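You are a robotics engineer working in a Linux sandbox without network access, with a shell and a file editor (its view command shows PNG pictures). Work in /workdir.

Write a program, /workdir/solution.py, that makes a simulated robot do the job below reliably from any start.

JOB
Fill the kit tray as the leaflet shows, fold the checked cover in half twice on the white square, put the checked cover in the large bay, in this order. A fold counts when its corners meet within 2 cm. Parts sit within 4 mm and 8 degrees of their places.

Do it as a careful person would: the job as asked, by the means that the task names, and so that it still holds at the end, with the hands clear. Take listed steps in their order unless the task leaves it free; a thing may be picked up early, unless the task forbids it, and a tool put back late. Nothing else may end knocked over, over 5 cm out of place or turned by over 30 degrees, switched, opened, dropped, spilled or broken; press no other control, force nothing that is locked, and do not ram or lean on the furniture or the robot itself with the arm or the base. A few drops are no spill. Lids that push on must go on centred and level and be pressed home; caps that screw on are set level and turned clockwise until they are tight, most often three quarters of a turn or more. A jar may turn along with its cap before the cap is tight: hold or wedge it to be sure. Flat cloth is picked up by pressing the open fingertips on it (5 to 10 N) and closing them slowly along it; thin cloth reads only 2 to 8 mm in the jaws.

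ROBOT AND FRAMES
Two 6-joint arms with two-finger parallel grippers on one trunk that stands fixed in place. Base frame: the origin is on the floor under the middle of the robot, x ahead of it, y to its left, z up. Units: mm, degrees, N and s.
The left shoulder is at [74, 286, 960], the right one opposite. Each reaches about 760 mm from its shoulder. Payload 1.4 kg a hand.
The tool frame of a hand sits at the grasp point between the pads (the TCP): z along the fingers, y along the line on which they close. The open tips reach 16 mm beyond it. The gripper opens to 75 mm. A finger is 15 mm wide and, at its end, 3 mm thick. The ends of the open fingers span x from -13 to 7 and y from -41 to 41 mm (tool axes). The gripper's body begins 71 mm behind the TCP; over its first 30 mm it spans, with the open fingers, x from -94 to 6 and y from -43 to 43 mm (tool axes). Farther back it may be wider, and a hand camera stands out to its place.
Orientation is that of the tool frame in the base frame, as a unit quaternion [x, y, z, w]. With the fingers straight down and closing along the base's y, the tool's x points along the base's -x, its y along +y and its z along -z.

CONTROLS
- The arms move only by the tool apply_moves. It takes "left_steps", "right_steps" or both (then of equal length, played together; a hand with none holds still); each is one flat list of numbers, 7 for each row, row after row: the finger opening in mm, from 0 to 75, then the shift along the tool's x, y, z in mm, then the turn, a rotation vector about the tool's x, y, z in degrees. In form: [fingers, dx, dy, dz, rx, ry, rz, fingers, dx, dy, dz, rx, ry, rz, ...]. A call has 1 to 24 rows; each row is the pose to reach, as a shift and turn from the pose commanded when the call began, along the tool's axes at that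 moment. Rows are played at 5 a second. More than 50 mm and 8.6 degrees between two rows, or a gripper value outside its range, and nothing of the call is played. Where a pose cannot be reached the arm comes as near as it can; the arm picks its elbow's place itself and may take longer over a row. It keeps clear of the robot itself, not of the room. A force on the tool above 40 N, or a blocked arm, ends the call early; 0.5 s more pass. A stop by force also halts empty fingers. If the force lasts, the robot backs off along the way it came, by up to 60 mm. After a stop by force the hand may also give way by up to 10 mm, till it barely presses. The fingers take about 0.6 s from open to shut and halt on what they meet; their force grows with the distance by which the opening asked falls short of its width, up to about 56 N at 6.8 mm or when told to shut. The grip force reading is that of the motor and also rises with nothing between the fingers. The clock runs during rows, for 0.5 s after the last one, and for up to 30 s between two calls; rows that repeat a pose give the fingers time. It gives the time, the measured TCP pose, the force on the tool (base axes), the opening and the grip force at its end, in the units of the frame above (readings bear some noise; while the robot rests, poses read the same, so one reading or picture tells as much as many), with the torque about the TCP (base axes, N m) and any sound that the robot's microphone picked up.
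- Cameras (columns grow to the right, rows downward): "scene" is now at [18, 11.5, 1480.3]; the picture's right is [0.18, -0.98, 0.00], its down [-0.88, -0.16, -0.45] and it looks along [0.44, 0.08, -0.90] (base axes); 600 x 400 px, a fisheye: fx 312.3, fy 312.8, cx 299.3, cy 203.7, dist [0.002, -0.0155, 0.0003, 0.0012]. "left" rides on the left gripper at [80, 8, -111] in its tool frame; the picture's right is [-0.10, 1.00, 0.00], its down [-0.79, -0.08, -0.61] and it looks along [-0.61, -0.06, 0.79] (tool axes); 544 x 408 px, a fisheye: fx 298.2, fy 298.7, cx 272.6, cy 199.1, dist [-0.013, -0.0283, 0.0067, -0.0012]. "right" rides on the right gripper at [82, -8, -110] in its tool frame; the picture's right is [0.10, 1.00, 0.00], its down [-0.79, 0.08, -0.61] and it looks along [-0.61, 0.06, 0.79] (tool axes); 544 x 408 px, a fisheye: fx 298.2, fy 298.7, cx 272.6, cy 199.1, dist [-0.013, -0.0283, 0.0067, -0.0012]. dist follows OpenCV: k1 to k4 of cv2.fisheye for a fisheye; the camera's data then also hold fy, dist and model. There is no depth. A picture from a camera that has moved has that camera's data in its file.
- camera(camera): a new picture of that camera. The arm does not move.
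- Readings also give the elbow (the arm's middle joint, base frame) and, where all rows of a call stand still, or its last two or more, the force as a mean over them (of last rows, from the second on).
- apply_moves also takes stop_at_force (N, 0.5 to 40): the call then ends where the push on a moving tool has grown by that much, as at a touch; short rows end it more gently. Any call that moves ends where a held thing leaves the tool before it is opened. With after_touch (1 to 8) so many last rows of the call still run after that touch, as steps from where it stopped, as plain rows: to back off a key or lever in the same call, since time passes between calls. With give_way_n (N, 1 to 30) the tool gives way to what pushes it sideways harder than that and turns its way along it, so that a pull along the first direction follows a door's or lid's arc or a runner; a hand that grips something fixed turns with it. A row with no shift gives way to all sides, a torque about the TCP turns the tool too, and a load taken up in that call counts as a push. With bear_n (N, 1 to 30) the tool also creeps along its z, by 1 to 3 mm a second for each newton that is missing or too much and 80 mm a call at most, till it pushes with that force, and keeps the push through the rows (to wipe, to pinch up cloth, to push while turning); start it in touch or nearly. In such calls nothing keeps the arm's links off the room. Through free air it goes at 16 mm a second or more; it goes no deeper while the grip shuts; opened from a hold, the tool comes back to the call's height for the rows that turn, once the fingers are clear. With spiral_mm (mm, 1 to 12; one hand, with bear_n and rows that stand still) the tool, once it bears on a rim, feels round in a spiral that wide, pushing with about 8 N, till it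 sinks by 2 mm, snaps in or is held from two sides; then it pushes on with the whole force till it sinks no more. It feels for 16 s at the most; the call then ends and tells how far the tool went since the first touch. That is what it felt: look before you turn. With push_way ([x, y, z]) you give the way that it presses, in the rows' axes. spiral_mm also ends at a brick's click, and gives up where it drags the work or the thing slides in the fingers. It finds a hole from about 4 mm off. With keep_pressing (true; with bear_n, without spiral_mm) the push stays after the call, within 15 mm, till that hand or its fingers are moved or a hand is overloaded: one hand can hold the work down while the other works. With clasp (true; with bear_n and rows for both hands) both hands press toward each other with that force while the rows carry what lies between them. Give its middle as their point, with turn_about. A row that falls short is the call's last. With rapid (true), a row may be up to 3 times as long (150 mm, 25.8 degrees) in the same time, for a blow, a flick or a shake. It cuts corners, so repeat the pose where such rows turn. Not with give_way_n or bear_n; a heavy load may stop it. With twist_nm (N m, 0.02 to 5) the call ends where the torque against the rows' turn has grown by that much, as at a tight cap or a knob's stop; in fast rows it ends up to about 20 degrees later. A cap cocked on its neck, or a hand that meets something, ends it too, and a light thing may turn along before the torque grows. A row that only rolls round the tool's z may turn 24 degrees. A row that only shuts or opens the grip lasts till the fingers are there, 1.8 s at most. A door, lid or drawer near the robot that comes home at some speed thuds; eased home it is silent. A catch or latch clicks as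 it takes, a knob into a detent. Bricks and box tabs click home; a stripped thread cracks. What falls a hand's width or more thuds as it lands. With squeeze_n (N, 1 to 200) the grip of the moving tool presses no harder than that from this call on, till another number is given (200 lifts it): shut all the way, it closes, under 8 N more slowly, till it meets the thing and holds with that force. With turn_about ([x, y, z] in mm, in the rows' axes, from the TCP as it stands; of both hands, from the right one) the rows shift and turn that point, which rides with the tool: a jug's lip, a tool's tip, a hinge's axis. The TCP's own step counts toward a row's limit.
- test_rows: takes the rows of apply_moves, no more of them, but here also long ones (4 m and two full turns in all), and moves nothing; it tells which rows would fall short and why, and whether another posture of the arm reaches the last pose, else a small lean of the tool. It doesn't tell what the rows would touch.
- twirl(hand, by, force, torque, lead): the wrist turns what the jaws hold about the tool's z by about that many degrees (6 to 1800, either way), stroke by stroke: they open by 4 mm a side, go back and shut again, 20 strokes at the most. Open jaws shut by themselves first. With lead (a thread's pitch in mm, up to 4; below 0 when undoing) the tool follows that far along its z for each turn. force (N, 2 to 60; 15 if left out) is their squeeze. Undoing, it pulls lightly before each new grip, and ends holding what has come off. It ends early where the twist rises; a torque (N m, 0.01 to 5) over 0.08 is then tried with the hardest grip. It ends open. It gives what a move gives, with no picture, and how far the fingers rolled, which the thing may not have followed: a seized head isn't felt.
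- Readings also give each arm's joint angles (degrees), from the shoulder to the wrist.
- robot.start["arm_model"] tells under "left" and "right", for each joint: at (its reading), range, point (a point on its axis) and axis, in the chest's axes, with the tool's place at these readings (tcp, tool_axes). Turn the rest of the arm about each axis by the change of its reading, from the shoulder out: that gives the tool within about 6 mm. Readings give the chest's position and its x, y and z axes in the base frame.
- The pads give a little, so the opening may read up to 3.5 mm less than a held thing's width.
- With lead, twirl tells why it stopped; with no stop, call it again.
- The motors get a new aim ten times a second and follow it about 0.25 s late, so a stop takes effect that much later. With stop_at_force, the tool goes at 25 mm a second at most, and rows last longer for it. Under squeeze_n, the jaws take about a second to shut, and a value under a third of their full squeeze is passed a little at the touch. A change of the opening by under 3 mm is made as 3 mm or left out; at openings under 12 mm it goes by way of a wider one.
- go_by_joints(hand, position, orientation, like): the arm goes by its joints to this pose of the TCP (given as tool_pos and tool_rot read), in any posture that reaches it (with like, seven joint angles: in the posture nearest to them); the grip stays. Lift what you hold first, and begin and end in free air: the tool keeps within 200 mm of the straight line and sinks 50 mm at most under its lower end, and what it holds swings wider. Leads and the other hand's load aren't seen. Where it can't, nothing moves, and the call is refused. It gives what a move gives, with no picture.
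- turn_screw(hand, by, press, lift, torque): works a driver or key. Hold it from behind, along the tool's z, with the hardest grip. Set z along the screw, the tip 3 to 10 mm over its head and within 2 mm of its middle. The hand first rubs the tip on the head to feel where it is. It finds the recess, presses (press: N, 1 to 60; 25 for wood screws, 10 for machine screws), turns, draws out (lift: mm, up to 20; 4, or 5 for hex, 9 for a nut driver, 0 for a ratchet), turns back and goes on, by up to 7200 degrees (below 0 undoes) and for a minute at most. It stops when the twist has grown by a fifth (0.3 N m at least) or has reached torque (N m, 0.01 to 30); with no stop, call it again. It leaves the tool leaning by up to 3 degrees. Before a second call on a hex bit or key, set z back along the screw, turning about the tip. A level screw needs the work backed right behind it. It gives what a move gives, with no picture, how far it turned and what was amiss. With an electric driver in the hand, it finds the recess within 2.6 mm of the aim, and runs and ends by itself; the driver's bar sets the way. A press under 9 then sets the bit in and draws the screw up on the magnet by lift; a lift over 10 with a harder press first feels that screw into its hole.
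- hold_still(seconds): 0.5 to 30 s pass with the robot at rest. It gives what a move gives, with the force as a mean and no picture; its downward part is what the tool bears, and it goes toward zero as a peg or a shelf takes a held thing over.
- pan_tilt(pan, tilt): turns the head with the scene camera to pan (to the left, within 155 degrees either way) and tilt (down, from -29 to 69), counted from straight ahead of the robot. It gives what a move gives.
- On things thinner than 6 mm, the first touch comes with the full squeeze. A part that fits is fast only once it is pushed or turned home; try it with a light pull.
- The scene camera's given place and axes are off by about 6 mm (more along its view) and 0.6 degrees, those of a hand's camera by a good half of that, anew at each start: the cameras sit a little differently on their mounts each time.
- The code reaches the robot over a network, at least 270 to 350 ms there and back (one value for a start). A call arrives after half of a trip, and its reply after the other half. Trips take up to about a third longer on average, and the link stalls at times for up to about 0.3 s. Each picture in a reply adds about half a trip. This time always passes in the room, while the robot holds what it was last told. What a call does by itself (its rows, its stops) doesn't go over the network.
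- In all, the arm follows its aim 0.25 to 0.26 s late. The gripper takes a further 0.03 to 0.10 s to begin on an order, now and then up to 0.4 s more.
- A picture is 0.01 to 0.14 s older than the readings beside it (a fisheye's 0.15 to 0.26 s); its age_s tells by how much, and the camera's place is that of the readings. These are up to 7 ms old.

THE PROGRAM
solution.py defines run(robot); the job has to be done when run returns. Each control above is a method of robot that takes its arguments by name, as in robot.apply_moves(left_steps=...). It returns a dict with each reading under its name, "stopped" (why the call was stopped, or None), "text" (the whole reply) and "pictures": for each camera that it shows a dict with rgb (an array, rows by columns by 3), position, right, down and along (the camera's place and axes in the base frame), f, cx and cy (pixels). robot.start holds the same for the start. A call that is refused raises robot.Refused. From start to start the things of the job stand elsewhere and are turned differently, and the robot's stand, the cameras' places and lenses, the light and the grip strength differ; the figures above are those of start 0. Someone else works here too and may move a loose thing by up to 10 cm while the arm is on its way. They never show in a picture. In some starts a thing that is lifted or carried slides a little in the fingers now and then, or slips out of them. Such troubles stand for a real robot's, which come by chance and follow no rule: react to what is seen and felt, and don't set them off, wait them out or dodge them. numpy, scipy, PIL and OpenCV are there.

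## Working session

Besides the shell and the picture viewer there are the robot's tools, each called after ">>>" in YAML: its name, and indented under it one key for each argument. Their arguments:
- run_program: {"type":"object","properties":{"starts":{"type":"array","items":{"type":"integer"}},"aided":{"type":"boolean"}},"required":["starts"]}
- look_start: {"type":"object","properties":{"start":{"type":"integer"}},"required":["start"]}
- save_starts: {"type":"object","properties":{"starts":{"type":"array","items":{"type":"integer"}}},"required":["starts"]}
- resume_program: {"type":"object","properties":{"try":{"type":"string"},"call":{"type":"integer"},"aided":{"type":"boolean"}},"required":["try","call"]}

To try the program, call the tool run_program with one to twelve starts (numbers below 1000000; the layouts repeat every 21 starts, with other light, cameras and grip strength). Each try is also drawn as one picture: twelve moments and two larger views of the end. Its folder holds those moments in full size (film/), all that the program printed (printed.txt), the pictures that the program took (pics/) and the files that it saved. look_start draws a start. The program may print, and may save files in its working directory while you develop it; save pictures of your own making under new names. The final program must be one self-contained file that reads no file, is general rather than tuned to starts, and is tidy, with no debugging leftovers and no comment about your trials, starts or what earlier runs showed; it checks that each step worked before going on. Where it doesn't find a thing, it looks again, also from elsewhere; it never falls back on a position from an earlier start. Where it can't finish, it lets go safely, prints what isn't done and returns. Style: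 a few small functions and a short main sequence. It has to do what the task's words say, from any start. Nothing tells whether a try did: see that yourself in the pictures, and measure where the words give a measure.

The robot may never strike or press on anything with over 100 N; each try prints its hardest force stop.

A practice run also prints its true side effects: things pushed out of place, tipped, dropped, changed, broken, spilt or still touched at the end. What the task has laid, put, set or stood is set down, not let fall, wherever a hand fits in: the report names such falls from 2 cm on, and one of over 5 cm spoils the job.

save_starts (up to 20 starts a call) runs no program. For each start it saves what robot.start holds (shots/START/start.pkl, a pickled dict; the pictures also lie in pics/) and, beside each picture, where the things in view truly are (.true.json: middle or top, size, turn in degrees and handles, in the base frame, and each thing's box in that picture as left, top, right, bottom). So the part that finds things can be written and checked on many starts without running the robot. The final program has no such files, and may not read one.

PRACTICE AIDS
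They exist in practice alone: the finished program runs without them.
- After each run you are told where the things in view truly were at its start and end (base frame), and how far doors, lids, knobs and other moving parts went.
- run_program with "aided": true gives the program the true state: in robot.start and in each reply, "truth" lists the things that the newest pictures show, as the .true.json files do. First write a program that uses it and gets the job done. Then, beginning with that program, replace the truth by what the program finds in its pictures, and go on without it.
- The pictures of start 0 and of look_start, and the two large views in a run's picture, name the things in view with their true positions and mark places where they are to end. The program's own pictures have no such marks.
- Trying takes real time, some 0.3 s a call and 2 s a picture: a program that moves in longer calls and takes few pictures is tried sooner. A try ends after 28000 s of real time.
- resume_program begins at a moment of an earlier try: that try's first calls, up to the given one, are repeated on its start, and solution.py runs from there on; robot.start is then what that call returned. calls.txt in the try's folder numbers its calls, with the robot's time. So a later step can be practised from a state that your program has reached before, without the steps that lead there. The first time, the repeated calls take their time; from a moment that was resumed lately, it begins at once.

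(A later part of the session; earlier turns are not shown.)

```bash
cd /workdir; cat src/h_cloth.py
```

```text
# ---------------------------------------------------------------- moves on cloth

def tip_pose(spot, r):
    """The tool's pose, turned by r, at which the lowest part of the shut fingertips is at spot."""
    return spot - np.clip(-40 * r[..., 2:, 0], -7, 7) * r[..., 0] - 15.5 * r[..., 2], r


def pad_pose(spot, r, opening=0.0):
    """The tool's pose, rolled on its side by r, at which the end of the lower pad is at spot."""
    return spot - 15.5 * r[:, 2] + np.sign(r[2, 1]) * r[:, 1] * opening / 2, r


def rolled(way, roll, tilt):
    """The hand with its camera toward the robot, tilted outward, and rolled so that its fingers lean toward way."""
    return turn(np.cross(way, UP) * roll) @ facing(heading(way) - 90 * np.sign(way[1]), tilt)


def leaning(arm, p, r):
    """The joint angles for the pose, leant outward about the fingertips no more than the arm's reach needs."""
    way = heading(p - arm.base)
    rs = about(2, way) @ about(1, -np.arange(0, 56, 2)) @ about(2, -way) @ r
    qs = arm.angles(p + 15.5 * (r - rs)[..., 2], rs)
    return qs[in_range(qs, 4).argmax()]


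def between(keys, step):
    """Rows at most step apart on the straight lines through the keys."""
    keys = np.array(keys, float)
    return [row for a, b in zip(keys, keys[1:]) for row in np.linspace(a, b, int(norm(b - a) / step) + 2)[1:]]


def trace(arm, poses, opening=None, rest=1):
    arm.follow([leaning(arm, *pose) for pose in poses], opening, rest, learn=False)


def carry(poses, step, rest=2):
    """Take the hands, in step with each other, in straight lines to their poses."""
    count = max(len(arm.line(*pose, step)) for arm, pose in poses.items())
    aims = {arm: arm.aims([arm.angles(*x) for x in arm.line(*pose, count=count)]) for arm, pose in poses.items()}
    play({arm: rows + rows[-1:] * rest for arm, rows in aims.items()}, {})


def hover(cover, poses, opening):
    """Bring the open hands over their poses, and see that the cover is still there."""
    for arm, (p, r) in list(poses.items())[::-1]:
        arm.travel(leaning(arm, p + 55 * UP, r), opening=opening)
    if cover.moved(arm.bench.look(park=False)):
        raise Trouble('the cover has been moved')


def press(poses, force):
    """Come down from the hover and press the fingertips on the cloth. Gives the aims that keep them pressed."""
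    carry({arm: (p + 14 * UP, r) for arm, (p, r) in poses.items()}, 15)
    aims = {}
    for arm, (p, r) in poses.items():
        arm.settle(p + 7 * UP, r, 1.5, 2)
        path = [arm.angles(p + height * UP, r) for height in (3, 1, 0)]
        rows = arm.aims(path)
        aims[arm] = rows + [rows[-1] + share * strain(path[-1], -force * UP) for share in (0.5, 1, 1)]
    play(aims, {})
    return {arm: rows[-1] for arm, rows in aims.items()}


def close_slowly(aims, width=0.0):
    """Close the fingers to width while the arms keep their aims; cloth that gives makes the robot stop on the way."""
    for _ in range(4):
        start = max(min(arm.width, arm.opening) for arm in aims)
        widths = np.maximum(width, np.arange(start - 4, min(start, width) - 12, -4))
        if not play({arm: [aim] * len(widths) for arm, aim in aims.items()}, dict.fromkeys(aims, widths))['stopped']:
            break


def holding(arms):
    return all(0.8 < arm.width < 12 for arm in arms)


def let_go(arms):
    """Open the upright fingers by and by and draw them up out of the cloth."""
    poses = {arm: arm.pose() for arm in arms}
    play({arm: arm.aims([leaning(arm, p + height * UP, r) for height in (0, 0, 1, 5, 20, 45, 85, 85)])
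          for arm, (p, r) in poses.items()}, {arm: [arm.width + gap for gap in (4, 10, 18, 22)] for arm in arms})


def gather(arm, p, r, toward, opening, amount, force, shove=0.0):
    """Press the open fingertips on all layers, and draw the one toward the other so that a low tent rises between."""
    press({arm: (p, r)}, force)
    q = arm.angles(p, r)
    moving = arm.angles(p + 20 * toward, r) - q
    extra = arm.friction(q, np.where(abs(moving) > 0.5, np.sign(moving), arm.way)) + strain(q, shove * toward - force * UP)
    for _ in range(3):
        shut = np.minimum(min(amount, opening), np.arange(opening - min(arm.width, opening) + 4, amount + 12, 4))
        if not play({arm: [arm.angles(p + toward * s / 2, r) + extra for s in shut]}, {arm: opening - shut})['stopped']:
            break
    stands, axes = arm.pose()
    return toward * (toward @ (stands + 15.5 * axes[:, 2] - p - 15.5 * r[:, 2]))


def slide_under(arm, mouth, way, r, opening):
    """Slide the lower finger along the table into the tent's mouth."""
    def pose(ahead, height):
        return pad_pose(mouth + ahead * way + height * UP, r, opening)
    trace(arm, [pose(-30, height) for height in (38, 26, 14)])
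    arm.settle(*pose(-22, 6), 1.5, 3)
    trace(arm, [pose(-22, height) for height in (2, -2, -6)], rest=2)
    NOTE('pre2', arm)
    level = (arm.pose()[0] - pose(-22, 0)[0])[2]
    trace(arm, [pose(ahead, level - P.bear2) for ahead in np.arange(-18, DEPTH + 4, 4)], rest=4)


def shut_on(arm, spot, r):
    """Shut the rolled hand so that the upper finger comes down on the lower one, which rises to spot."""
    widths = np.linspace(arm.opening, 0, 9)[1:]
    aims = arm.aims([arm.angles(*pad_pose(spot - 10 * UP * width / arm.opening, r, width)) for width in widths])
    play({arm: aims}, {arm: widths})
    close_slowly({arm: aims[-1]})
    return holding([arm])


def slide_out(arm, way, reach):
    """Open the rolled hand and draw its lower finger out from under the cloth, toward way by reach at most."""
    p, r = arm.pose()
    steps = [(0, 0, 6), (0, -2, 12), (0, -3, 18), (.1, -3, 22), (.3, -2, 22), (.55, 1, 22), (.8, 9, 22), (1, 35, 22),
             (1, 80, 22)]
    trace(arm, [pad_pose(p + 15.5 * r[:, 2] + share * reach * way + height * UP, r, width - 2)
                for share, height, width in steps], [width for *_, width in steps])


# ---------------------------------------------------------------- the first fold

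def holds(arm, spots, ridges):
    """Ways to pinch up a ridge at the first spot and take it through the others: cost, poses and joint angles.

    The hand leans outward no more than the arm's reach needs; at the first spot its jaws are level and square."""
    skew, flip = np.array(list(product(range(-24, 25, 12), (0, 180)))).T[..., None, None]
    spots, leans, aloft = np.array(spots)[:, None], np.arange(0, 53, 4), np.arange(len(spots))[:, None] > 0
    yaw = np.array(ridges)[:, None] + flip + skew * aloft
    way = np.where(aloft, heading(spots - arm.base), yaw)
    p, r = tip_pose(spots, about(2, way) @ about(1, -leans) @ about(2, -way) @ facing(yaw))
    qs = arm.angles(p + 4 * UP, r)
    usable = in_range(qs, 4) & (aloft | (qs[..., 2] > 45))
    found = []
    for k in np.flatnonzero(usable.any(2).all(1)):
        least = k, np.arange(len(spots)), usable[k].argmax(1)
        slant = leans[least[2]]
        if abs(np.diff(qs[least], axis=0)).max() < 120 and all(arm.reaches(q) and arm.room(q, 40.0) > 1 for q in qs[least]):
            found.append(((skew[k].item() / 12) ** 2 + (slant[0] / 25) ** 2 + (slant.max() / 40) ** 2,
                          list(zip(p[least], r[least])), [arm.balls(q) for q in qs[least]]))
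    return found


def plan_first_fold(bench, grips):
    """The cost and the poses by which both hands take the cover up across its middle and trail it down double."""
    ridge, span, plans = heading(grips[0] - grips[1]), norm(grips[0] - grips[1]), [(np.inf, None)]
    for x, aside in product((365, 385, 345, 325, 305), (20, -10)):
        if x < bench.square[0] - 105 or x + 175 > bench.leaflet[0] + LEAFLET[0, 0]:
            continue
        options = []
        for arm, grip, side in zip(bench.arms, grips, (1, -1)):
            end = at([x - 68, bench.square[1] + aside + side * span / 2])
            run = [end + [ahead, 0, height] for ahead, height in ((232, 166), (180, 135), (128, 105), (0, 6))]
            options.append(holds(arm, [grip, grip + 168 * UP, *run], [ridge] * 2 + [90] * 4))
        plans += [(a[0] + b[0] + abs(x - 365) / 60 + (aside < 0) * 0.3, dict(zip(bench.arms, (a[1], b[1]))))
                  for a, b in product(*options) if all(gap_between(*pair) > 22 for pair in zip(a[2], b[2]))]
    return min(plans, key=lambda plan: plan[0])


def side_grips(cover):
    """Where to pinch the flat cover: just inside the middles of its left and right edge."""
    a, b, c, d = max((np.roll(cover.corners, k, 0) for k in range(4)), key=lambda k: (k[1] - k[0])[0])
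    left = unit(c + d - a - b)
    return [cover.crossing(middle - 40 * out, out) - P.inset1 * out for middle, out in (((c + d) / 2, left), ((a + b) / 2, -left))]


def drag_nearer(bench, cover):
    """Draw the flat cover by its near right corner toward the right arm."""
    arm, corner = bench.arms[1], min(cover.corners, key=lambda corner: corner[0] + corner[1])
    shift = at([255, bench.square[1] - 155]) - corner
    spot = corner + 40 * unit(cover.middle - corner)
    p, r = upright(arm, spot, unit(spot - arm.base))
    hover(cover, {arm: (p, r)}, 0.0)
    press({arm: (p, r)}, 5.0)
    path = [arm.angles(spot, r) for spot in between([p, p + shift], 6)]
    play({arm: [aim + strain(q, -5 * UP + 2 * unit(shift)) for aim, q in zip(arm.aims(path), path)]}, {})
    NOTE('dragged', arm)
    trace(arm, [(arm.pose()[0] + height * UP, r) for height in (0, 3, 8, 20, 45, 80)])


def to_stripe(arm, spot, within=17):
    """The shift along the jaws from spot to the cover's nearest pale stripe, as the hand's camera shows it."""
    view, jaws, offsets = arm.look(), unit(arm.pose()[1][:, 1] * [1, 1, 0]), np.arange(-within - 3, within + 3.1, 0.5)
    pixels = view.project(spot + np.outer(offsets, jaws) + np.outer(range(-12, 13), np.cross(jaws, UP))[:, None])
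    pale = np.convolve(np.median(sample(view.red, pixels), 0), np.hanning(13), 'valid')
    NOTE('stripe', arm, off=offsets[6 + pale.argmax()])
    return offsets[6 + pale.argmax()] * jaws


def raise_ridge(arm, p, r):
    """Press the open fingertips on both sides of the middle stripe, push up a low ridge between them and ease off.

    Gives the pose at which the ridge runs between the fingertips."""
    p = p + to_stripe(arm, p + 15.5 * r[:, 2])
    for count in range(3):
        aims = press({arm: (p, r)}, P.force1)
        off = to_stripe(arm, at(arm.tip()))
        if norm(off) < 2.7 or count == 2:
            break
        trace(arm, [(p + height * UP, r) for height in (3, 8, 14)])
        p = p + off
    NOTE('pressed1', arm)
    close_slowly(aims, P.mid1)
    NOTE('tent1', arm)
    p = p + (arm.pose()[0] - p) * [1, 1, 0]
    arm.move(p + P.up1 * UP, r, 2, rest=2, learn=False)
    return p, r


def straddle(arm, p, r):
    """Bring the open fingertips down on both sides of a ridge. Gives the pose at which it runs between them."""
    arm.move(p + 14 * UP, r, 15)
    arm.settle(p + P.up1 * UP, r, 1.5, 3)
    off = to_stripe(arm, at(arm.tip(), 10), 10)
    if 2.7 < norm(off) < 9.8:
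        p = p + off
        arm.settle(p + P.up1 * UP, r, 1.5, 2)
    return p, r


def fold_first(cover, grips, plan):
    """The left hand, which can stand upright at both grips, raises the ridges; both hands take them up."""
    grip, lifted, start, *run = [dict(zip(plan, poses)) for poses in zip(*plan.values())]
    left, right = plan
    p, r = grip[right]
    hover(cover, {right: (p, r)}, P.open1)
    grip[right] = p + to_stripe(right, p + 15.5 * r[:, 2]), r
    right.park()
    poses = [tip_pose(grips[1], facing(heading(grips[1] - grips[0]), tilt)) for tilt in range(0, 21, 4)]
    p, r = next((pose for pose in poses if left.room(left.angles(pose[0] + 4 * UP, pose[1])) > 1), poses[-1])
    hover(cover, {left: (p, r)}, P.open1)
    p, r = raise_ridge(left, p, r)
    trace(left, [(p + height * UP, r) for height in (8, 16, 34, 59)])
    for arm, (p, r) in grip.items():
        arm.travel(leaning(arm, p + 55 * UP, r), opening=P.open1, rest=3)
    grip = {left: raise_ridge(left, *grip[left]), right: straddle(right, *grip[right])}
    NOTE('up1', list(plan)[0])
    close_slowly({arm: solve(*arm.sent) for arm in plan})
    held = holding(plan)
    NOTE('shut1', list(plan)[0], w=[arm.width for arm in plan])
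    if held:
        carry({arm: (p + 30 * UP, r) for arm, (p, r) in grip.items()}, 10)
        NOTE('raised1', list(plan)[0])
        held = holding(plan)
    if held:
        carry(lifted, 13, rest=3)
        NOTE('lifted1', list(plan)[0])
        carry(start, 25, rest=5)
        NOTE('run1', list(plan)[0])
        for poses in run:
            carry(poses, 12, rest=2 * (poses is run[-1]))
            NOTE('run1', list(plan)[0])
    else:
        carry({arm: (p + 5 * UP, r) for arm, (p, r) in grip.items()}, 10)
    let_go(plan)
    NOTE('run1', list(plan)[0])


# ---------------------------------------------------------------- the second fold and the way to the bay

DEPTH = 18.0  # how far in from its end the folded cover is gripped


def far_side(cover):
    """The folded cover's far left and far right corner, where its edges lie open, and the way out to that side."""
    near, far = (sorted(pair, key=lambda corner: -corner[1])
                 for pair in cover.corners[cover.corners[:, 0].argsort()].reshape(2, 2, 3))
    return far[0], far[1], np.cross(UP, unit(far[1] - far[0] + near[1] - near[0]))


def least_tilt(arm, keys, way):
    """The outward tilt at which the rolled hand best reaches all keys (spot, roll)."""
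    def misfit(tilt):
        qs = [arm.angles(*pad_pose(spot, rolled(way, roll, tilt), 30.0)) for spot, roll in keys]
        return sum(not arm.reaches(q, margin) for q in qs for margin in (-4, 0, 3, 6))
    return min(range(0, 41, 4), key=misfit)


def sweep(arm, keys, way, tilt, step=9.0, rest=1):
    """Take the shut fingertips through the keys (spot, roll)."""
    rows = between([(*spot, roll * 2) for spot, roll in keys], step)
    trace(arm, [pad_pose(row[:3], rolled(way, row[3] / 2, tilt)) for row in rows], rest=rest)


def raise_tent(arm, cover, mouth, way, out):
    """Leave a low tent in the strip's end, that runs from mouth along way. Gives where its mouth has come to be."""
    p, r = upright(arm, mouth + DEPTH * way + 2 * UP, way)
    hover(cover, {arm: (p, r)}, P.open2)
    aside = gather(arm, p, r, -out, P.open2, P.amount2, P.force2)
    arm.move(p + aside + 9 * UP, r, rest=2)
    trace(arm, [(p + aside + height * UP, r) for height in (12, 20, 35, 55, 80)])
    return mouth + aside


def left_lying(arm, origin, way, out, aheads, asides):
    """The share of the table, so far ahead of origin and so far aside, on which the hand's camera sees cloth."""
    view, spots = arm.look(), origin + np.outer(aheads, way) + np.outer(asides, out)[:, None]
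    NOTE('bare', arm, view=view, spots=spots)
    return cloth_share(view, spots)


def end_of(cover, side, inset):
    """A point on the cover's left (1) or right (-1) end, inset from its far side, the way in and the way to that side."""
    left, right, out = far_side(cover)
    way = side * np.cross(out, UP)
    return cover.crossing((left + right) / 2 - inset * out, -way), way, out


def fold_second(bench, cover):
    """Take the strip's left end by a tent, draw it clear of the tray and turn it over onto the right end."""
    arm = bench.arms[0]
    mouth, way, out = end_of(cover, 1, P.inset2)
    end = end_of(cover, -1, P.inset2)[0]
    pull = max(0.0, bench.square[1] - 45 - end[1])
    tilt = least_tilt(arm, [(mouth - 20 * way + 5 * UP, 60), (mouth + (DEPTH - pull) * way + 15 * UP, 50),
                            (end - (DEPTH + pull) * way + 14 * UP, -50)], way)
    mouth = raise_tent(arm, cover, mouth, way, out)
    hand, grip = rolled(way, 60, tilt), mouth + DEPTH * way
    NOTE('tent2', arm, tilt=tilt, mouth=mouth)
    arm.travel(leaning(arm, *pad_pose(mouth - 30 * way + 50 * UP, hand, 40.0)), opening=40.0)
    slide_under(arm, mouth, way, hand, 40.0)
    shut_on(arm, grip + 15 * UP, hand)
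    NOTE('shut2', arm)
    sweep(arm, [(grip + 15 * UP, 60), (grip + 30 * UP, 60)], way, tilt, rest=2)
    if left_lying(arm, grip, way, out, range(-16, -5, 2), range(-5, 16, 4)) > 0.2 or arm.width < P.thick2:
        sweep(arm, [(grip + 30 * UP, 60), (grip + 12 * UP, 60)], way, tilt)
        slide_out(arm, -way, 45)
        raise Trouble('the end of the cover is not in the hand')
    start = grip - pull * way + 30 * UP
    sweep(arm, [(grip + 30 * UP, 60), (start, 50)], way, tilt, rest=2)
    _, corner, out = far_side(Cover(bench.look(park=False), bench.square))
    goal = corner - (P.inset2 + P.span) * out + P.short * np.cross(UP, out) + P.land * UP
    NOTE('pulled', arm, goal=goal, start=start, span=P.span, corner=corner)
    keys = [(start + share * (goal - start) + height * UP + aside * out, roll) for share, height, aside, roll in P.arc]
    sweep(arm, keys, way, tilt)
    NOTE('over', arm)
    slide_out(arm, way, 45)


def upright(arm, spot, way):
    """The fingertips on spot with the jaws level, leaning along way no more than the arm's reach needs."""
    poses = [tip_pose(spot, facing(heading(way), tilt)) for tilt in range(0, 45, 4)]
    return next((pose for pose in poses if arm.angles(*pose)[2] > 48), poses[-1])


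def pinch_edge(arm, cover, near, way, out, inside):
    """Pinch the cover over its creased edge at near. Gives the hand's pose at the pinch."""
    opening = inside + 12
    p, r = tip_pose(near + (inside - opening / 2) * out + 1.5 * UP, facing(heading(-way), 25))
    r = turn(np.cross(out, UP) * np.degrees(P.drop / opening)) @ r
    hover(cover, {arm: (p, r)}, opening)
    aside = gather(arm, p, r, out, opening, opening + 8, P.force3, P.shove)
    NOTE('pinch3', arm, aside=aside @ out - opening / 2)
    return p + aside, r


def take_stack(bench, cover, extra):
    """The left hand lifts the stack's near right corner; the right one goes under its open end there and grips it.

    Gives where it grips, and the way in."""
    helper, arm = bench.arms
    mouth, way, out = end_of(cover, -1, 76)
    grip = end_of(cover, -1, P.reach3)[0] + P.depth3 * way
    inset = P.at + extra / 2
    near = cover.crossing(cover.crossing(mouth + 40 * way - 45 * out, -way) + inset * way, -out)
    p, r = pinch_edge(helper, cover, near, way, out, P.inside + extra)
    mouth = near + (p + 15.5 * r[:, 2] - near) @ out * out - inset * way

    def pose(ahead, aside, height, twist=P.twist):
        hand = rolled(way, 60 - twist / 4, 0) @ about(2, twist)
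        return pad_pose(mouth + ahead * way + aside * out + height * UP, hand, P.gap3)
    trace(helper, [(p + height * UP, r) for height in np.linspace(4, P.first, 4)], rest=2)
    arm.travel(leaning(arm, *pose(-40, 40, 65)), opening=P.gap3)
    arm.move(*pose(-40, 40, 25), rest=3)
    NOTE('low3', arm, mouth=mouth, way=way, out=out, w=helper.width, grip=grip)
    held = holding([helper]) and left_lying(arm, mouth, way, out, range(2, 23, 4), range(-22, -5, 4)) < 0.4
    if held:
        trace(helper, [(p + height * UP, r) for height in np.linspace(P.first + 4, P.lift, 5)], rest=2)
        NOTE('peek3', arm, mouth=mouth, way=way, out=out, w=helper.width, grip=grip)
        tilt = least_tilt(arm, [(grip + 20 * UP, 60)], way)
        arm.move(*pose(-26, P.behind, 14), 7)
        arm.settle(*pose(-22, P.behind, 8), 1.5, 2)
        trace(arm, [pose(-22, P.behind, 3)] + [pose(ahead, P.behind, P.z3) for ahead in np.arange(-20, P.in3 + 1, 4)], rest=2)
        NOTE('in3', arm)
        carry({helper: (p - P.pull * out + P.low * UP, r), arm: pose(P.in3 + 2, 42, P.z4, 0)}, 4, rest=0)
        trace(arm, arm.line(*pad_pose(grip + P.slide3 * UP, rolled(way, 60, tilt), P.gap3), 5), rest=2)
        NOTE('on3', arm)
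        held = shut_on(arm, grip + P.rise3 * UP, rolled(way, 60, tilt))
        held = held and left_lying(arm, grip, way, out, range(-26, -9, 4), range(-38, 3, 5)) < 0.15
        NOTE('held3', arm)
        if not held:
            slide_out(arm, -way, 55)
    if not held:
        helper.move(p + 6 * UP, r, 6, rest=2, learn=False)
    let_go([helper])
    helper.park()
    if not held:
        raise Trouble('not all layers of the cover came up')
    return grip, way


def stow(bench, grip, way):
    """Lift the stack by its loose corners and trail it aslant into the bay."""
    arm = bench.arms[1]
    NOTE('shut3', arm)
    inward = np.array(P.inward)
    way = about(2, heading(inward) - 90) @ way
    keys = [(grip + ahead * way + height * UP, roll) for ahead, height, roll in P.up3]
    trace(arm, arm.line(*pad_pose(keys[0][0], rolled(way, keys[0][1], P.tilt3)), 8), rest=0)
    sweep(arm, keys, way, P.tilt3, 12, rest=2)
    NOTE('hang3', arm)
    way = about(2, bench.tray[2] + P.yaw) @ unit(inward)
    last = placed(BAY + [P.far3, P.left3, FLOOR], bench.tray)
    keys = [(last + ahead * way + height * UP, roll) for ahead, height, roll in P.lay]
    arm.follow([leaning(arm, *pose) for pose in arm.line(*pad_pose(keys[0][0], rolled(way, keys[0][1], P.tilt3)), 25)], rest=4)
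    NOTE('top3', arm)
    sweep(arm, keys[:4], way, P.tilt3)
    NOTE('mid3', arm)
    sweep(arm, keys[3:], way, P.tilt3)
    NOTE('laid3', arm)
    p, r = arm.pose()
    steps = [(0, 0, 6), (0, 0, 12), (0, 1, 18), (6, 6, 20), (14, 16, 20), (22, 30, 20), (30, 50, 20), (35, 90, 20)]
    trace(arm, [(p - back * way + height * UP, r) for back, height, _ in steps], [width for *_, width in steps])
```

```bash
cd /workdir; cat src/e_arm.py src/z_main.py; cat exp/full.py; cat dev/cloth.sh; cat dev/s23.py
```

```text
# ---------------------------------------------------------------- the arms

SLACK = np.array([0.145, 0.055, 0.015, 0.03, 0.06, 0.05])
STIFFNESS = np.array([1.25, 1.25, 1.25, 0.18, 0.18, 0.18])  # N m per degree
# Joint offsets, shoulder shift, shoulder lean, sag and the camera's turn on its mount: as is usual, and how unsure.
USUAL_ERRORS = np.array([0] * 9 + [-0.1, -0.9] + [0.6] * 4 + [0] * 3, float)
ERROR_SPREAD = np.array([1, 1, 1, 3.5, 3.5, 3.5] + [15, 12, 5] + [0.35, 0.5] + [0.2] * 4 + [0.3] * 3)


def sag(q, errors):
    """How far each link truly stands from its motor's angle."""
    elbow, wrist, p, r = links(q)
    out = unit(wrist * [1, 1, 0])
    hand = p + r @ [-44, 0, -90]
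    pitched = about(2, q[..., 0]) @ about(1, q[..., 1:4].sum(-1) - 180)
    arm = hand - wrist + 74 * pitched[..., 2]
    load = np.zeros(q.shape)
    load[..., 1] = dot(0.25 * elbow + 0.4 * wrist + 0.35 * hand, out) / 400
    load[..., 2] = dot(0.55 * wrist + 0.45 * hand - elbow, out) / 300
    load[..., 3] = dot(hand - wrist, out) / 100
    load[..., 4] = (arm[..., 0] * pitched[..., 1, 0] - arm[..., 1] * pitched[..., 0, 0]) / 100
    return errors[:6] + load * [0, *errors[11:15], 0]


def strain(q, force):
    """How far beyond q the soft joints have to be aimed for the fingertips to push with this force."""
    _, _, p, r = links(q + np.degrees(0.001) * np.eye(7, 6))
    tips = p + 15 * r[..., 2]
    return (tips[:6] - tips[6]) @ force / STIFFNESS


class Arm:
    """One arm. q holds its joint angles as read; poses are true ones, by the calibration in errors and mount."""

    def __init__(self, robot, side, bench):
        self.robot, self.side, self.bench, self.base = robot, side, bench, SHOULDER[side]
        bench.arms.append(self)
        self.load = np.zeros((0, 4))
        self.errors = USUAL_ERRORS.copy()
        self.lag = np.zeros((2, 6))
        self.opening, self.q, self.unsure = 75.0, None, True
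        self.read(robot.start)
        self.sent = p, r = links(self.q)[2:]
        view = View(robot.start['pictures'][side])
        self.mount = (view.p - self.base - p) @ r, r.T @ view.r

    def read(self, reply):
        self.reply = reply
        motors = solve(np.array(reply[self.side + '_tool_pos']) - self.base,
                       Rotation.from_quat(reply[self.side + '_tool_rot']).as_matrix())
        self.q = motors if self.q is None else np.clip(self.q, motors - SLACK, motors + SLACK)
        self.width = reply[self.side + '_width']
        self.force = np.array(reply[self.side + '_wrist_force'])

    def pose(self, q=None):
        q = self.q if q is None else q
        p, r = links(q + sag(q, self.errors))[2:]
        lean = about(0, self.errors[9]) @ about(1, self.errors[10])
        return p @ lean.T + self.base + self.errors[6:9], lean @ r

    def tip(self):
        p, r = self.pose()
        return p + 15.5 * r[:, 2]

    def angles(self, p, r):
        lean = about(0, self.errors[9]) @ about(1, self.errors[10])
        true = solve((p - self.base - self.errors[6:9]) @ lean, lean.T @ r)
        return true - sag(true - sag(true, self.errors), self.errors)

    def camera_pose(self, q=None):
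        p, r = self.pose(q)
        return p + r @ self.mount[0], r @ turn(self.errors[15:]) @ self.mount[1]

    def look(self):
        view = View(self.robot.camera(camera=self.side)['pictures'][self.side])
        (view.p, view.r), (p, r) = self.camera_pose(), self.pose()
        for side in (1, -1):
            view.clear &= ~grow(covered(view, p + finger(self.width + 1.5, side, (15.5, -13, -37)) @ r.T), 2)
        return view

    def line(self, p, r, step=40.0, count=None):
        p0, r0 = self.pose()
        spin = turn_of(r0.T @ r)
        n = count or int(max(1, np.ceil(norm(p - p0) / step), np.ceil(norm(spin) / 6)))
        return [(p0 + (p - p0) * k / n, r0 @ turn(spin * k / n)) for k in range(1, n + 1)]

    def friction(self, q, way):
        """How far ahead of q each joint has to be aimed to move that way."""
        reach = norm(links(q)[2][:2])
        half = np.array([0.4, 0.42 + 0.00225 * reach, 0.87, 0.82, 0.82, 0.79])
        learnt = np.where(way > 0, self.lag[0], np.where(way < 0, self.lag[1], self.lag.mean(0)))
        return way * (half + SLACK) - [0, 0.15, 0.25, 0, 0, 0] + learnt

    def aims(self, path):
        """The joint angles to command so that the joints, which stick, follow the path."""
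        held, ways = self.q, []
        for q in path:
            ways.append(np.sign(q - held) * (abs(q - held) > 0.12))
            held = np.where(ways[-1] != 0, q, held)
        for order in (1, -1):
            last = np.zeros(6)
            for way in ways[::order]:
                last = way[:] = np.where(way != 0, way, last)
        self.way = ways[-1]
        return [q + self.friction(q, way) for q, way in zip(path, ways)]

    def follow(self, path, opening=None, rest=1, learn=True, **options):
        aims = self.aims(path)
        play({self: aims + aims[-1:] * rest}, {self: opening}, **options)
        if learn:
            miss = np.clip(path[-1] - self.q, -0.8, 0.8)
            self.lag[0] += 0.4 * miss * (self.way > 0)
            self.lag[1] += 0.4 * miss * (self.way < 0)

    def move(self, p, r, step=40.0, **options):
        self.follow([self.angles(*pose) for pose in self.line(p, r, step)], **options)

    def nudge(self, path, opening=None, rest=2):
        """Follow a short path so that the joints which stay, or go on the same way, keep their strain."""
        aim, step = solve(*self.sent), path[-1] - self.q
        way = np.sign(step) * (abs(step) > 0.06)
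        fresh = self.friction(self.q, way) - 0.1 * way
        pull = np.where(way * (aim - self.q - fresh) > -0.3, aim - self.q, fresh)
        ramp = np.linspace(aim, self.q + pull, int(abs(self.q + pull - aim).max() / 0.4) + 2)[1:]
        play({self: [*ramp, *(q + pull for q in path + path[-1:] * rest)]}, {self: opening})

    def shift(self, by, step=2.0):
        p, r = self.pose()
        qs = self.angles(p + np.linspace(0, 1, int(norm(by) / step) + 2)[:, None] * by, r)
        self.nudge(list(qs[1:] - qs[0] + self.q))

    def steer(self, point, goal, within=0.5, tries=3):
        """Bring a point of the tool over or under goal by the wrist alone, which makes the finest steps."""
        for _ in range(tries):
            p, r = self.pose(self.q + np.eye(3, 6, 3) * [1, 1, 1, 1, 1, 0])
            misses = (p + r @ point - goal) * [1, 1, 0.2]
            if norm(misses[2, :2]) < within:
                break
            turns = np.linalg.lstsq((misses[:2] - misses[2]).T, -misses[2], rcond=None)[0]
            self.nudge([self.q + np.pad(np.clip(turns, -3, 3), (3, 1))])

    def balls(self, q, opening=75.0, true=True):
        """Balls that cover hand and forearm: where they truly are, or where the robot's controller takes them to be."""
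        elbow, wrist, p, r = links(q)
        p, r = self.pose(q) if true else (p + self.base, r)
        hand = hand_balls(opening)
        forearm = [(*(self.base + wrist + (elbow - wrist) * k), 45) for k in (0, 0.25, 0.5, 0.75)]
        return np.concatenate([np.column_stack([hand[:, :3] @ r.T + p, hand[:, 3]]), forearm])

    def room(self, q, opening=None, but=None):
        """How far the arm, with its load, stays from the things on the table at the joint angles q."""
        p, r = self.pose(q)
        load = np.column_stack([self.load[:, :3] @ r.T + p, self.load[:, 3]])
        balls = self.balls(q, self.opening if opening is None else opening)
        return self.bench.clearance(np.concatenate([balls, load]), but)

    def apart(self, q):
        """How far the arm stays from the other one at the joint angles q."""
        return min(gap_between(self.balls(q), arm.balls(arm.q)) for arm in self.bench.arms if arm is not self)

    def reaches(self, q, margin=3.0):
        """Whether the joints can take these angles, clear of the robot's own body."""
        if not in_range(q, margin):
            return False
        x, y, z, radii = self.balls(q, true=False).T
        ledge = np.max([x - 172, z - 862, abs(y) - 465], 0)
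        shoulder = np.maximum(np.hypot(x - 60, abs(y) - 300) - 60, z - 1080)
        return bool((np.minimum(ledge, shoulder) > radii).all())

    def raised(self, q):
        """The same hand, higher up and not far out."""
        p, r = self.pose(q)
        out = (p - self.base) * [1, 1, 0]
        p = self.base + unit(out) * np.clip(norm(out), 300, 400) + UP * (max(p[2], TABLE + 190) - self.base[2])
        return np.clip(self.angles(p, r), LOWEST + 5, HIGHEST - 5)

    def travel(self, q, rest=1, **options):
        """Go to the joint angles q by the shortest of some ways that keeps clear of the things on the table."""
        if self.unsure:
            self.reset_aim()
        up, over = self.raised(self.q), self.raised(q)

        def room(x):
            return min(self.room(x), self.apart(x))
        wanted = min(30, room(self.q) - 2, room(q) - 2)
        ways = []
        for stops in ([q], [over, q], [up, q], [up, over, q]):
            path = [self.q]
            for stop in stops:
                path += list(np.linspace(path[-1], stop, int(abs(stop - path[-1]).max() / 4) + 2)[1:])
            ways.append((min(room(x) - 20 * (not self.reaches(x, -3)) for x in path[1:]), path[1:]))
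            if ways[-1][0] >= wanted:
                break
        self.follow(max(ways, key=lambda way: way[0])[1], rest=rest, **options)

    def park(self):
        side = np.sign(self.base[1])
        q = self.angles(np.array([240, 610 * side, 990]), facing(50 * side, 12))
        if abs(q - self.q).max() > 4:
            self.travel(q)

    def settle(self, p, r, within=0.8, tries=4, **options):
        """Move to the pose, and again while the joints stick too far from it."""
        for _ in range(tries):
            self.move(p, r, rest=2, **options)
            if norm(self.pose()[0] - p) < within or self.reply['stopped']:
                break

    def reset_aim(self):
        """Command the pose that the arm is in, so that it is known again what the next rows count from."""
        self.sent = p, r = links(self.q)[2:]
        self.unsure = False
        try:
            self.read(self.robot.go_by_joints(hand=self.side, position=(p + self.base).tolist(),
                                              orientation=Rotation.from_matrix(r).as_quat().tolist(),
                                              like=list(self.reply[self.side + '_joint angles'])))
        except self.robot.Refused:
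            pass


def play(aims, openings, **options):
    """Send the arms' aims, of equal count, as rows; steps that are too long for a row are divided."""
    arms = list(aims)
    rows = {arm: [] for arm in arms}
    last = {arm: arm.sent for arm in arms}
    for k in range(len(aims[arms[0]])):
        goal = {arm: links(aims[arm][k])[2:] for arm in arms}
        spin = {arm: turn_of(last[arm][1].T @ goal[arm][1]) for arm in arms}
        n = int(max(max(norm(goal[arm][0] - last[arm][0]) / 49, norm(spin[arm]) / 8.4) for arm in arms)) + 1
        for arm in arms:
            opening = openings.get(arm)
            if opening is not None:
                arm.opening = float(opening[min(k, len(opening) - 1)] if np.ndim(opening) else opening)
            p, r = last[arm]
            rows[arm] += [(p + (goal[arm][0] - p) * i / n, r @ turn(spin[arm] * i / n), arm.opening)
                          for i in range(1, n + 1)]
        last = goal
    for first in range(0, len(rows[arms[0]]), 24):
        steps = {}
        for arm in arms:
            p0, r0 = arm.sent
            chunk = rows[arm][first:first + 24]
            steps[arm.side + '_steps'] = [float(x) for p, r, opening in chunk
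                                          for x in (opening, *(p - p0) @ r0, *turn_of(r0.T @ r))]
            arm.sent = chunk[-1][:2]
        reply = arms[0].robot.apply_moves(**steps, **options)
        for arm in arms:
            arm.read(reply)
            if reply['stopped']:
                arm.sent, arm.unsure = links(arm.q)[2:], True
            elif arm.side + ' hand out of reach' in reply['text']:
                arm.reset_aim()
        if reply['stopped']:
            break
    return reply


# ---------------------------------------------------------------- the job

def find_fixtures(bench):
    for pan, tilt in ((0, 60), (0, 54), (-10, 64), (10, 57)):
        bench.robot.pan_tilt(pan=pan, tilt=tilt)
        bench.robot.hold_still(seconds=1)
        view = bench.look()
        try:
            tray, square, bench.leaflet = scan_table(view)
        except Trouble:
            continue
        bench.head_error, bench.tray, bench.square = level_head(view, tray, square)
        return
    raise Trouble('the tray or the white square is not in sight')


def set_up(bench):
    for side in SHOULDER:
        Arm(bench.robot, side, bench).reset_aim()
    for arm in bench.arms:
        arm.park()
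    find_fixtures(bench)
    for arm in bench.arms[::-1]:
        for _ in range(3):
            known = calibrate(arm, bench.tray)
            before, bench.tray = bench.tray, place_tray(bench.look())
            if known and norm(bench.tray - before) < 3:
                break
        else:
            raise Trouble(f'the {arm.side} arm could not be calibrated')


def keep_trying(step, tries, failure):
    """Repeat a step, which looks at how things stand and acts on it, until it finds nothing left to do."""
    troubles = []
    for count in range(tries):
        try:
            if step(count):
                return
        except Trouble as trouble:
            troubles.append(str(trouble))
            if troubles.count(troubles[-1]) > 3:
                raise
            print(f'Looking again: {trouble}.')
    raise Trouble(failure)


def fill_tray(bench):
    def step(_):
        bench.survey()
        part = next((part for part in bench.parts if not part.seated), None)
        if part:
            NOTE('part', bench, part=part)
            if part.foot is None:
                search(bench, part)
            transfer(bench, part)
        return part is None
    keep_trying(step, 26, 'not all parts are in their seats')


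def fold_cover(bench):
    def step(count):
        cover = Cover(bench.look(), bench.square)
        NOTE('cover', bench, cover=cover)
        if cover.folds() == 1:
            fold_second(bench, cover)
        elif cover.folds() == 0:
            grips = side_grips(cover)
            cost, plan = plan_first_fold(bench, grips)
            NOTE('cost', None, cost=cost)
            if not plan or cost > 3 and count == 0:
                drag_nearer(bench, cover)
            else:
                fold_first(cover, grips, plan)
        return cover.folds() == 2
    play({arm: [solve(*arm.sent)] for arm in bench.arms}, {}, squeeze_n=200)
    keep_trying(step, 8, 'the cover does not lie folded twice')


def stow_cover(bench):
    def step(count):
        view = bench.look()
        bench.tray = place_tray(view)
        if cloth_share(view, placed(patch(BAY + 15 * UP, 55, 5), bench.tray)) > 0.4:
            return True
        cover = Cover(view, bench.square)
        if cover.folds() == 2:
            stow(bench, *take_stack(bench, cover, (0, 8, 4, 12)[count % 4]))
        return False
    keep_trying(step, 6, 'the cover does not lie in the bay')


def run(robot):
    bench = Bench(robot)
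    steps = [('find the things', set_up), ('fill the tray', fill_tray), ('fold the cover', fold_cover),
             ('lay the cover in the bay', stow_cover)]
    try:
        while steps:
            steps[0][1](bench)
            steps.pop(0)
            NOTE('stage', bench, left=len(steps))
    except (Trouble, robot.Refused) as trouble:
        print(f'Stopped: {trouble}. Not done: ' + ', '.join(name for name, _ in steps) + '.')
    for arm in bench.arms:
        arm.park()
_kit_note=NOTE
QUIET=[1]
def NOTE(tag,A,**kw):
    if tag=='arc':
        if P.watch:
            rows=between([(*spot,roll*2) for spot,roll in kw['keys']],9.)
            for part in np.array_split(np.array(rows),P.watch):
                trace(A,[pad_pose(row[:3],rolled(kw['way'],row[3]/2,kw['tilt'])) for row in part],rest=0)
                k,c=truth(A.robot,'arc'); tip=A.pose()[0]+15.5*A.pose()[1][:,2]
                print('\n  tip',I(tip-at(kw['keys'][-1][0])),'roll',I(part[-1][3]/2),'k0,k3',I((k-tip*[1,1,0]-TABLE*UP)[[0,3]]),end='')
        return P.watch
    _full_note(tag,A,**kw)
    if tag==P.stop or tag=='cover' and P.stop=='two' and kw['cover'].folds()==2: raise Stop()
class Stop(Exception): pass
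def _full_note(tag,A,**kw):
    if tag=='part': save_state(A.robot,A,kw['part'].name.split()[0],T=TT[0]) if kw['part'].name in('pincushion',) else 0; return
    if tag=='stage':
        name={3:'ready',2:'filled',1:'folded',0:'end'}[kw['left']]
        if name in('ready','end'):
            A.look(); r=shot(A.robot,'scene',what=name); b=tlist(r,'large bay')
            if b and name=='ready': TT[0]=np.array([*(np.array(b[0]['top'][:2])+[0,65]),0]); SHIFT[0]=(A.tray-TT[0])*[1,1,0]
            c=tlist(r,'checked cover')
            if b and c and name=='end': print('\n=>',stack(np.array(c[0]['own_corners']),c[0]),'in bay',I(np.array(c[0]['corners'])-b[0]['top']))
        if name!='end': print(); save_state(A.robot,A,name,T=TT[0])
    elif tag=='cover':
        c=kw['cover']; k,t=truth(A.robot,'cover')
        print('\ncover',c.folds(),I(c.sides),'%.2f'%c.filled,I((c.middle-at(A.square))[:2]),*([I((k[[0,1]]-k[[3,2]])[:,:2])] if c.folds()==1 else [stack(k,t)] if c.folds()==2 else []),end=' ')
        if c.folds()==1: save_state(A.robot,A,'strip',T=TT[0])
        if c.folds()==1 and P.stop=='strip': raise Stop()
    elif tag=='check':
        p=kw['part']; LOG.append(dict(what=tag,side=A.side,pic=pic(kw['view']),name=p.name,foot=kw['seat'],up=UP,pose=A.pose()))
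        c=[t for t in A.robot.truth or [] if t['name'].split()[-1]==p.name.split()[-1] and 'centre' in t]; c=min(c,key=lambda t:norm(t['centre']-p.foot)) if c else {}; print('',I(c.get('foot_top_z',[0])[0]),end='')
        print(' chk %.2f'%kw['score'],I(kw['off']),kw['count'],*([I(wrap(A.bench.tray[2]-90-p.lettering))] if p.labelled else []),end='')
    elif tag=='stripe': print(A.side[0]+'%.1f'%kw['off'],end=' ')
    elif tag=='fits':
        if kw['part'].fallen: print(' fits',[('%.2f'%f[0],I(f[1]),I(heading(f[2]))) for f in kw['fits']],end=''); LOG.append(dict(what='fits',side='any',pic=pic(kw['view']),fits=kw['fits'],name=kw['part'].name))
    elif tag=='offset': print('offset',I(np.array(kw['d'])[:,:2]),end=' ')
    elif tag=='close':
        if kw['count']<50 or norm(kw['off'])>6: print(' close %.2f'%kw['score'],kw['count'],I(kw['off']),end='')
    elif tag=='miss':
        if norm(kw['miss'])>2.5: print(' MISS',I(kw['miss']),end='')
    elif tag=='cost': print('cost %.1f'%kw['cost'],end=' ')
    elif tag=='dragged': handshot(A,tag)
    elif tag=='bare': v=kw['view']; x=sample(v.red,v.project(kw['spots'])); print('bare %.2f %.2f'%((x<-.21).mean(),np.median(x)),end=' ')
    elif tag in('lifted1','run1'):
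        if P.watch:
            k,t=truth(A.robot,tag); handshot(A,tag); tips=np.array([B.pose()[0]+15.5*B.pose()[1][:,2] for B in A.bench.arms])
            print('\n',tag,[B.width for B in A.bench.arms],I(tips-TABLE*UP),I(k[[0,3,1,2]]-tips[[0,0,1,1]]*[1,1,0]-TABLE*UP),end=' ')
    elif tag=='pre2': handshot(A,tag)
    elif tag in('pressed1','tent1'): handshot(A,tag)
    elif tag in('up1',):
        for B in A.bench.arms: handshot(B,tag)
        print(tag,[B.width for B in A.bench.arms],I([(B.pose()[0]-tip_pose(TABLE*UP,B.pose()[1])[0])[2] for B in A.bench.arms]),end=' ')
    elif tag in('top3','mid3'): handshot(A,tag); truth(A.robot,tag)
    elif tag in('shut1','raised1'):
        for B in A.bench.arms: r=handshot(B,tag); LOG[-1]['kw']=kw
        c=tlist(r,'checked cover'); k=np.array(c[0]['own_corners'])+SHIFT[0] if c else np.zeros((4,3))
        tips=[B.pose()[0]+15.5*B.pose()[1][:,2] for B in A.bench.arms]
        print(tag,[B.width for B in A.bench.arms],'off',I([(norm(k[a]-t)-norm(k[b]-t))/2 for (a,b),t in zip(((0,3),(1,2)),tips)]),*(['level',F1([np.degrees(B.pose()[1][2,1]) for B in A.bench.arms]),'tilt',I([np.degrees(np.arccos(-B.pose()[1][2,2])) for B in A.bench.arms]),'yaw',I([heading(B.pose()[1][:,1])-90 for B in A.bench.arms])] if tag=='pressed1' else []),end=' ')
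    elif tag=='off': LOG[-1]['off']=kw; print(' |',*I(kw['off']),end='')
    elif tag=='released': print(' home',int(kw['home']),end='')
    elif QUIET[0] and tag in('mid3','in'): pass
    elif QUIET[0] and tag in('tent2','pulled','over','pinch3','low3','peek3','in3','on3','held3','hang3','laid3'):
        r=handshot(A,tag); LOG[-1]['kw']=kw
        c=tlist(r,'checked cover'); k=np.array(c[0]['own_corners']) if c else None
        if tag=='pinch3': print('\npinch off %.1f w'%kw['aside'],A.width,stack(k) if c else '',end=' ')
        if tag=='pulled': print('span %.0f'%kw['span'],'corner err',I((kw['corner']-k[[1,2]]-SHIFT[0])[:,:2]) if c else '',end=' ')
        if tag=='over' and c: print('over k-tip',I((k+SHIFT[0]-A.pose()[0]-15.5*A.pose()[1][:,2])[[0,3,2]]),end=' '); return
        if tag=='peek3': print('w',kw['w'],'along',I((kw['grip']-kw['mouth'])@np.array([kw['out'],kw['way']]).T),end=' ')
        if tag=='held3' and c: print('k2-tip',I(k[2]+SHIFT[0]-A.pose()[0]-15.5*A.pose()[1][:,2]),end=' ')
        if tag in('low3','peek3','held3','hang3','laid3','over') and c: print(tag,stack(k),end=' ')
        if tag in('low3','in3','on3'): print('gap %.0f'%LOG[-1]['apart'],end=' ')
    elif QUIET[0] and tag in('shut2','shut3'): r=handshot(A,tag); LOG[-1]['kw']=kw; print(tag,A.width,end=' ')
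    else: _kit_note(tag,A,**kw)
TT=[np.zeros(3)]
def topple_test(bench,name):
    bench.survey(); part=[p for p in bench.parts if p.name==name][0]
    try:
        if part.foot is None: search(bench,part)
        if P.topple2:
            for _ in range(4):
                arm,here,there,stop=plan_transfer(bench,part)
                if approach(arm,part,here): break
            hold=take(arm,part,here)
            if P.topple2>0:
                spot=stopovers(bench,type('X',(),dict(foot=hold.where()[0],)))[0]
                r=facing(heading(spot-arm.base)+P.yawt,0)
                arm.travel(leaning(arm,*hold.pose(spot+HOVER*UP,r)),rest=2)
                up=about(2,heading(spot-arm.base)+P.yawt)@about(1,38)@UP
                arm.move(*hold.pose(spot+(part.radius*.62+3)*UP,r,up),10,rest=3)
            arm.load=arm.load[:0]; arm.follow([arm.q]*4,75.,learn=False); p,r=arm.pose(); trace(arm,[(p+h*UP,r) for h in(10,30,60)])
            print('\nDROPPED')
        def step(_):
            bench.survey(); shot(bench.robot,'scene',what='survey')
            print('\nsurvey',None if part.foot is None else I(part.foot),F1(part.up),[(t['name'],I(np.array(t['centre'])+SHIFT[0])) for t in LOG[-1]['truth'] if t['name'].split()[-1]==name.split()[-1] and 'centre' in t],end=' ')
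            if part.seated: return True
            if part.foot is None: search(bench,part)
            transfer(bench,part)
        keep_trying(step,7,'not seated'); print('\n=> seated',name)
    except Trouble as e: print('\nSTOPPED topple',e)
import builtins
def print(*a,**k):
    with open('notes.txt','a') as f: builtins.print(*a,**k,file=f)
    t=' '.join(map(str,a))
    if RESUMED[0]: builtins.print(*a,**k)
    elif any(w in t for w in('=>','STOPPED','again')): builtins.print(t.strip())
RESUMED=[0]
STAGES=dict(ready=1,pincushion=1,button=1,filled=2,strip=2,folded=3)
def run(robot):
  try:
    robot=Spy(robot); steps=[set_up,fill_tray,fold_cover,stow_cover]; first=0
    if robot.start['t']>1:
        RESUMED[0]=1
        run_,name,last,a=eval(open('/tmp/resume').read())[variant()]; a and apply(a)
        bench,X=load_state(robot,run_,name); TT[0]=X['T']; first=STAGES[name]
    else:
        bench=Bench(robot); last=4
        V=eval(open('/tmp/variants').read()) if __import__('os').path.exists('/tmp/variants') else [{}]
        apply(V[int(__import__('re').findall(r'\d+',__import__('os').getcwd())[-1])%len(V)] if 'start' in __import__('os').getcwd() else V[variant()%len(V)])
    BENCH[0]=bench
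    try:
        for k in range(first,last):
            if k==1 and __import__('os').path.exists('/tmp/nokit'):
                if P.topple: topple_test(bench,P.topple)
                continue
            steps[k](bench); NOTE('stage',bench,left=3-k)
    except Stop: return
    except Trouble as e: print('\nSTOPPED',e)
    for A in bench.arms: A.park()
    print('calls',robot.n)
  finally: save()
#!/bin/bash
for d in runs/$1_start*; do echo "== ${d#runs/}"; sed -n '/^cover [0N]/,$p' $d/notes.txt | sed 's/\], \[/|/g; s/[][]//g; s/, /,/g; s/ level.* yaw [^ ]*//; s/pressed1 [^ ]* /P /; s/shut1 /S /; s/raised1 [^ ]* /R /; s/corner err [^ ]* //; s/ in bay.*//; s/gap [0-9]* //g; s/ open 0...//' | grep -v '^calls\|^ *folded@\|^$'; done
import sys; sys.path.insert(0,'/workdir/dev')
from lib import *
ims=[]
for rn in sys.argv[1].split(','):
  L=load(rn)
  for l in L:
    if l.get('what') in('tent2','pre2','shut2','pulled'):
      v=View(l['pic']); v.p,v.r=l['campose']; p,r=l['pose']
      if l['what']=='tent2': kw=l['kw']
      c=kw['mouth']+10*UP if l['what']!='pulled' else p+15*r[:,2]
      z=unit(c-v.p); x=unit(np.cross(z,UP)); y=np.cross(z,x); g=np.stack(np.meshgrid(np.arange(-80,80,.65),np.arange(-55,55,.65)),-1)
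      im=sample(v.rgb,v.project(c+g[...,:1]*x+g[...,1:]*y))[...,::-1]; im=np.ascontiguousarray(np.clip(im*1.15,0,255).astype(np.uint8))
      cv2.putText(im,rn[:3]+' '+rn[9:]+l['what'],(3,14),0,.5,(0,255,255),1); ims.append(im)
  while len(ims)%4: ims.append(ims[0]*0)
sheet(ims,8)
```

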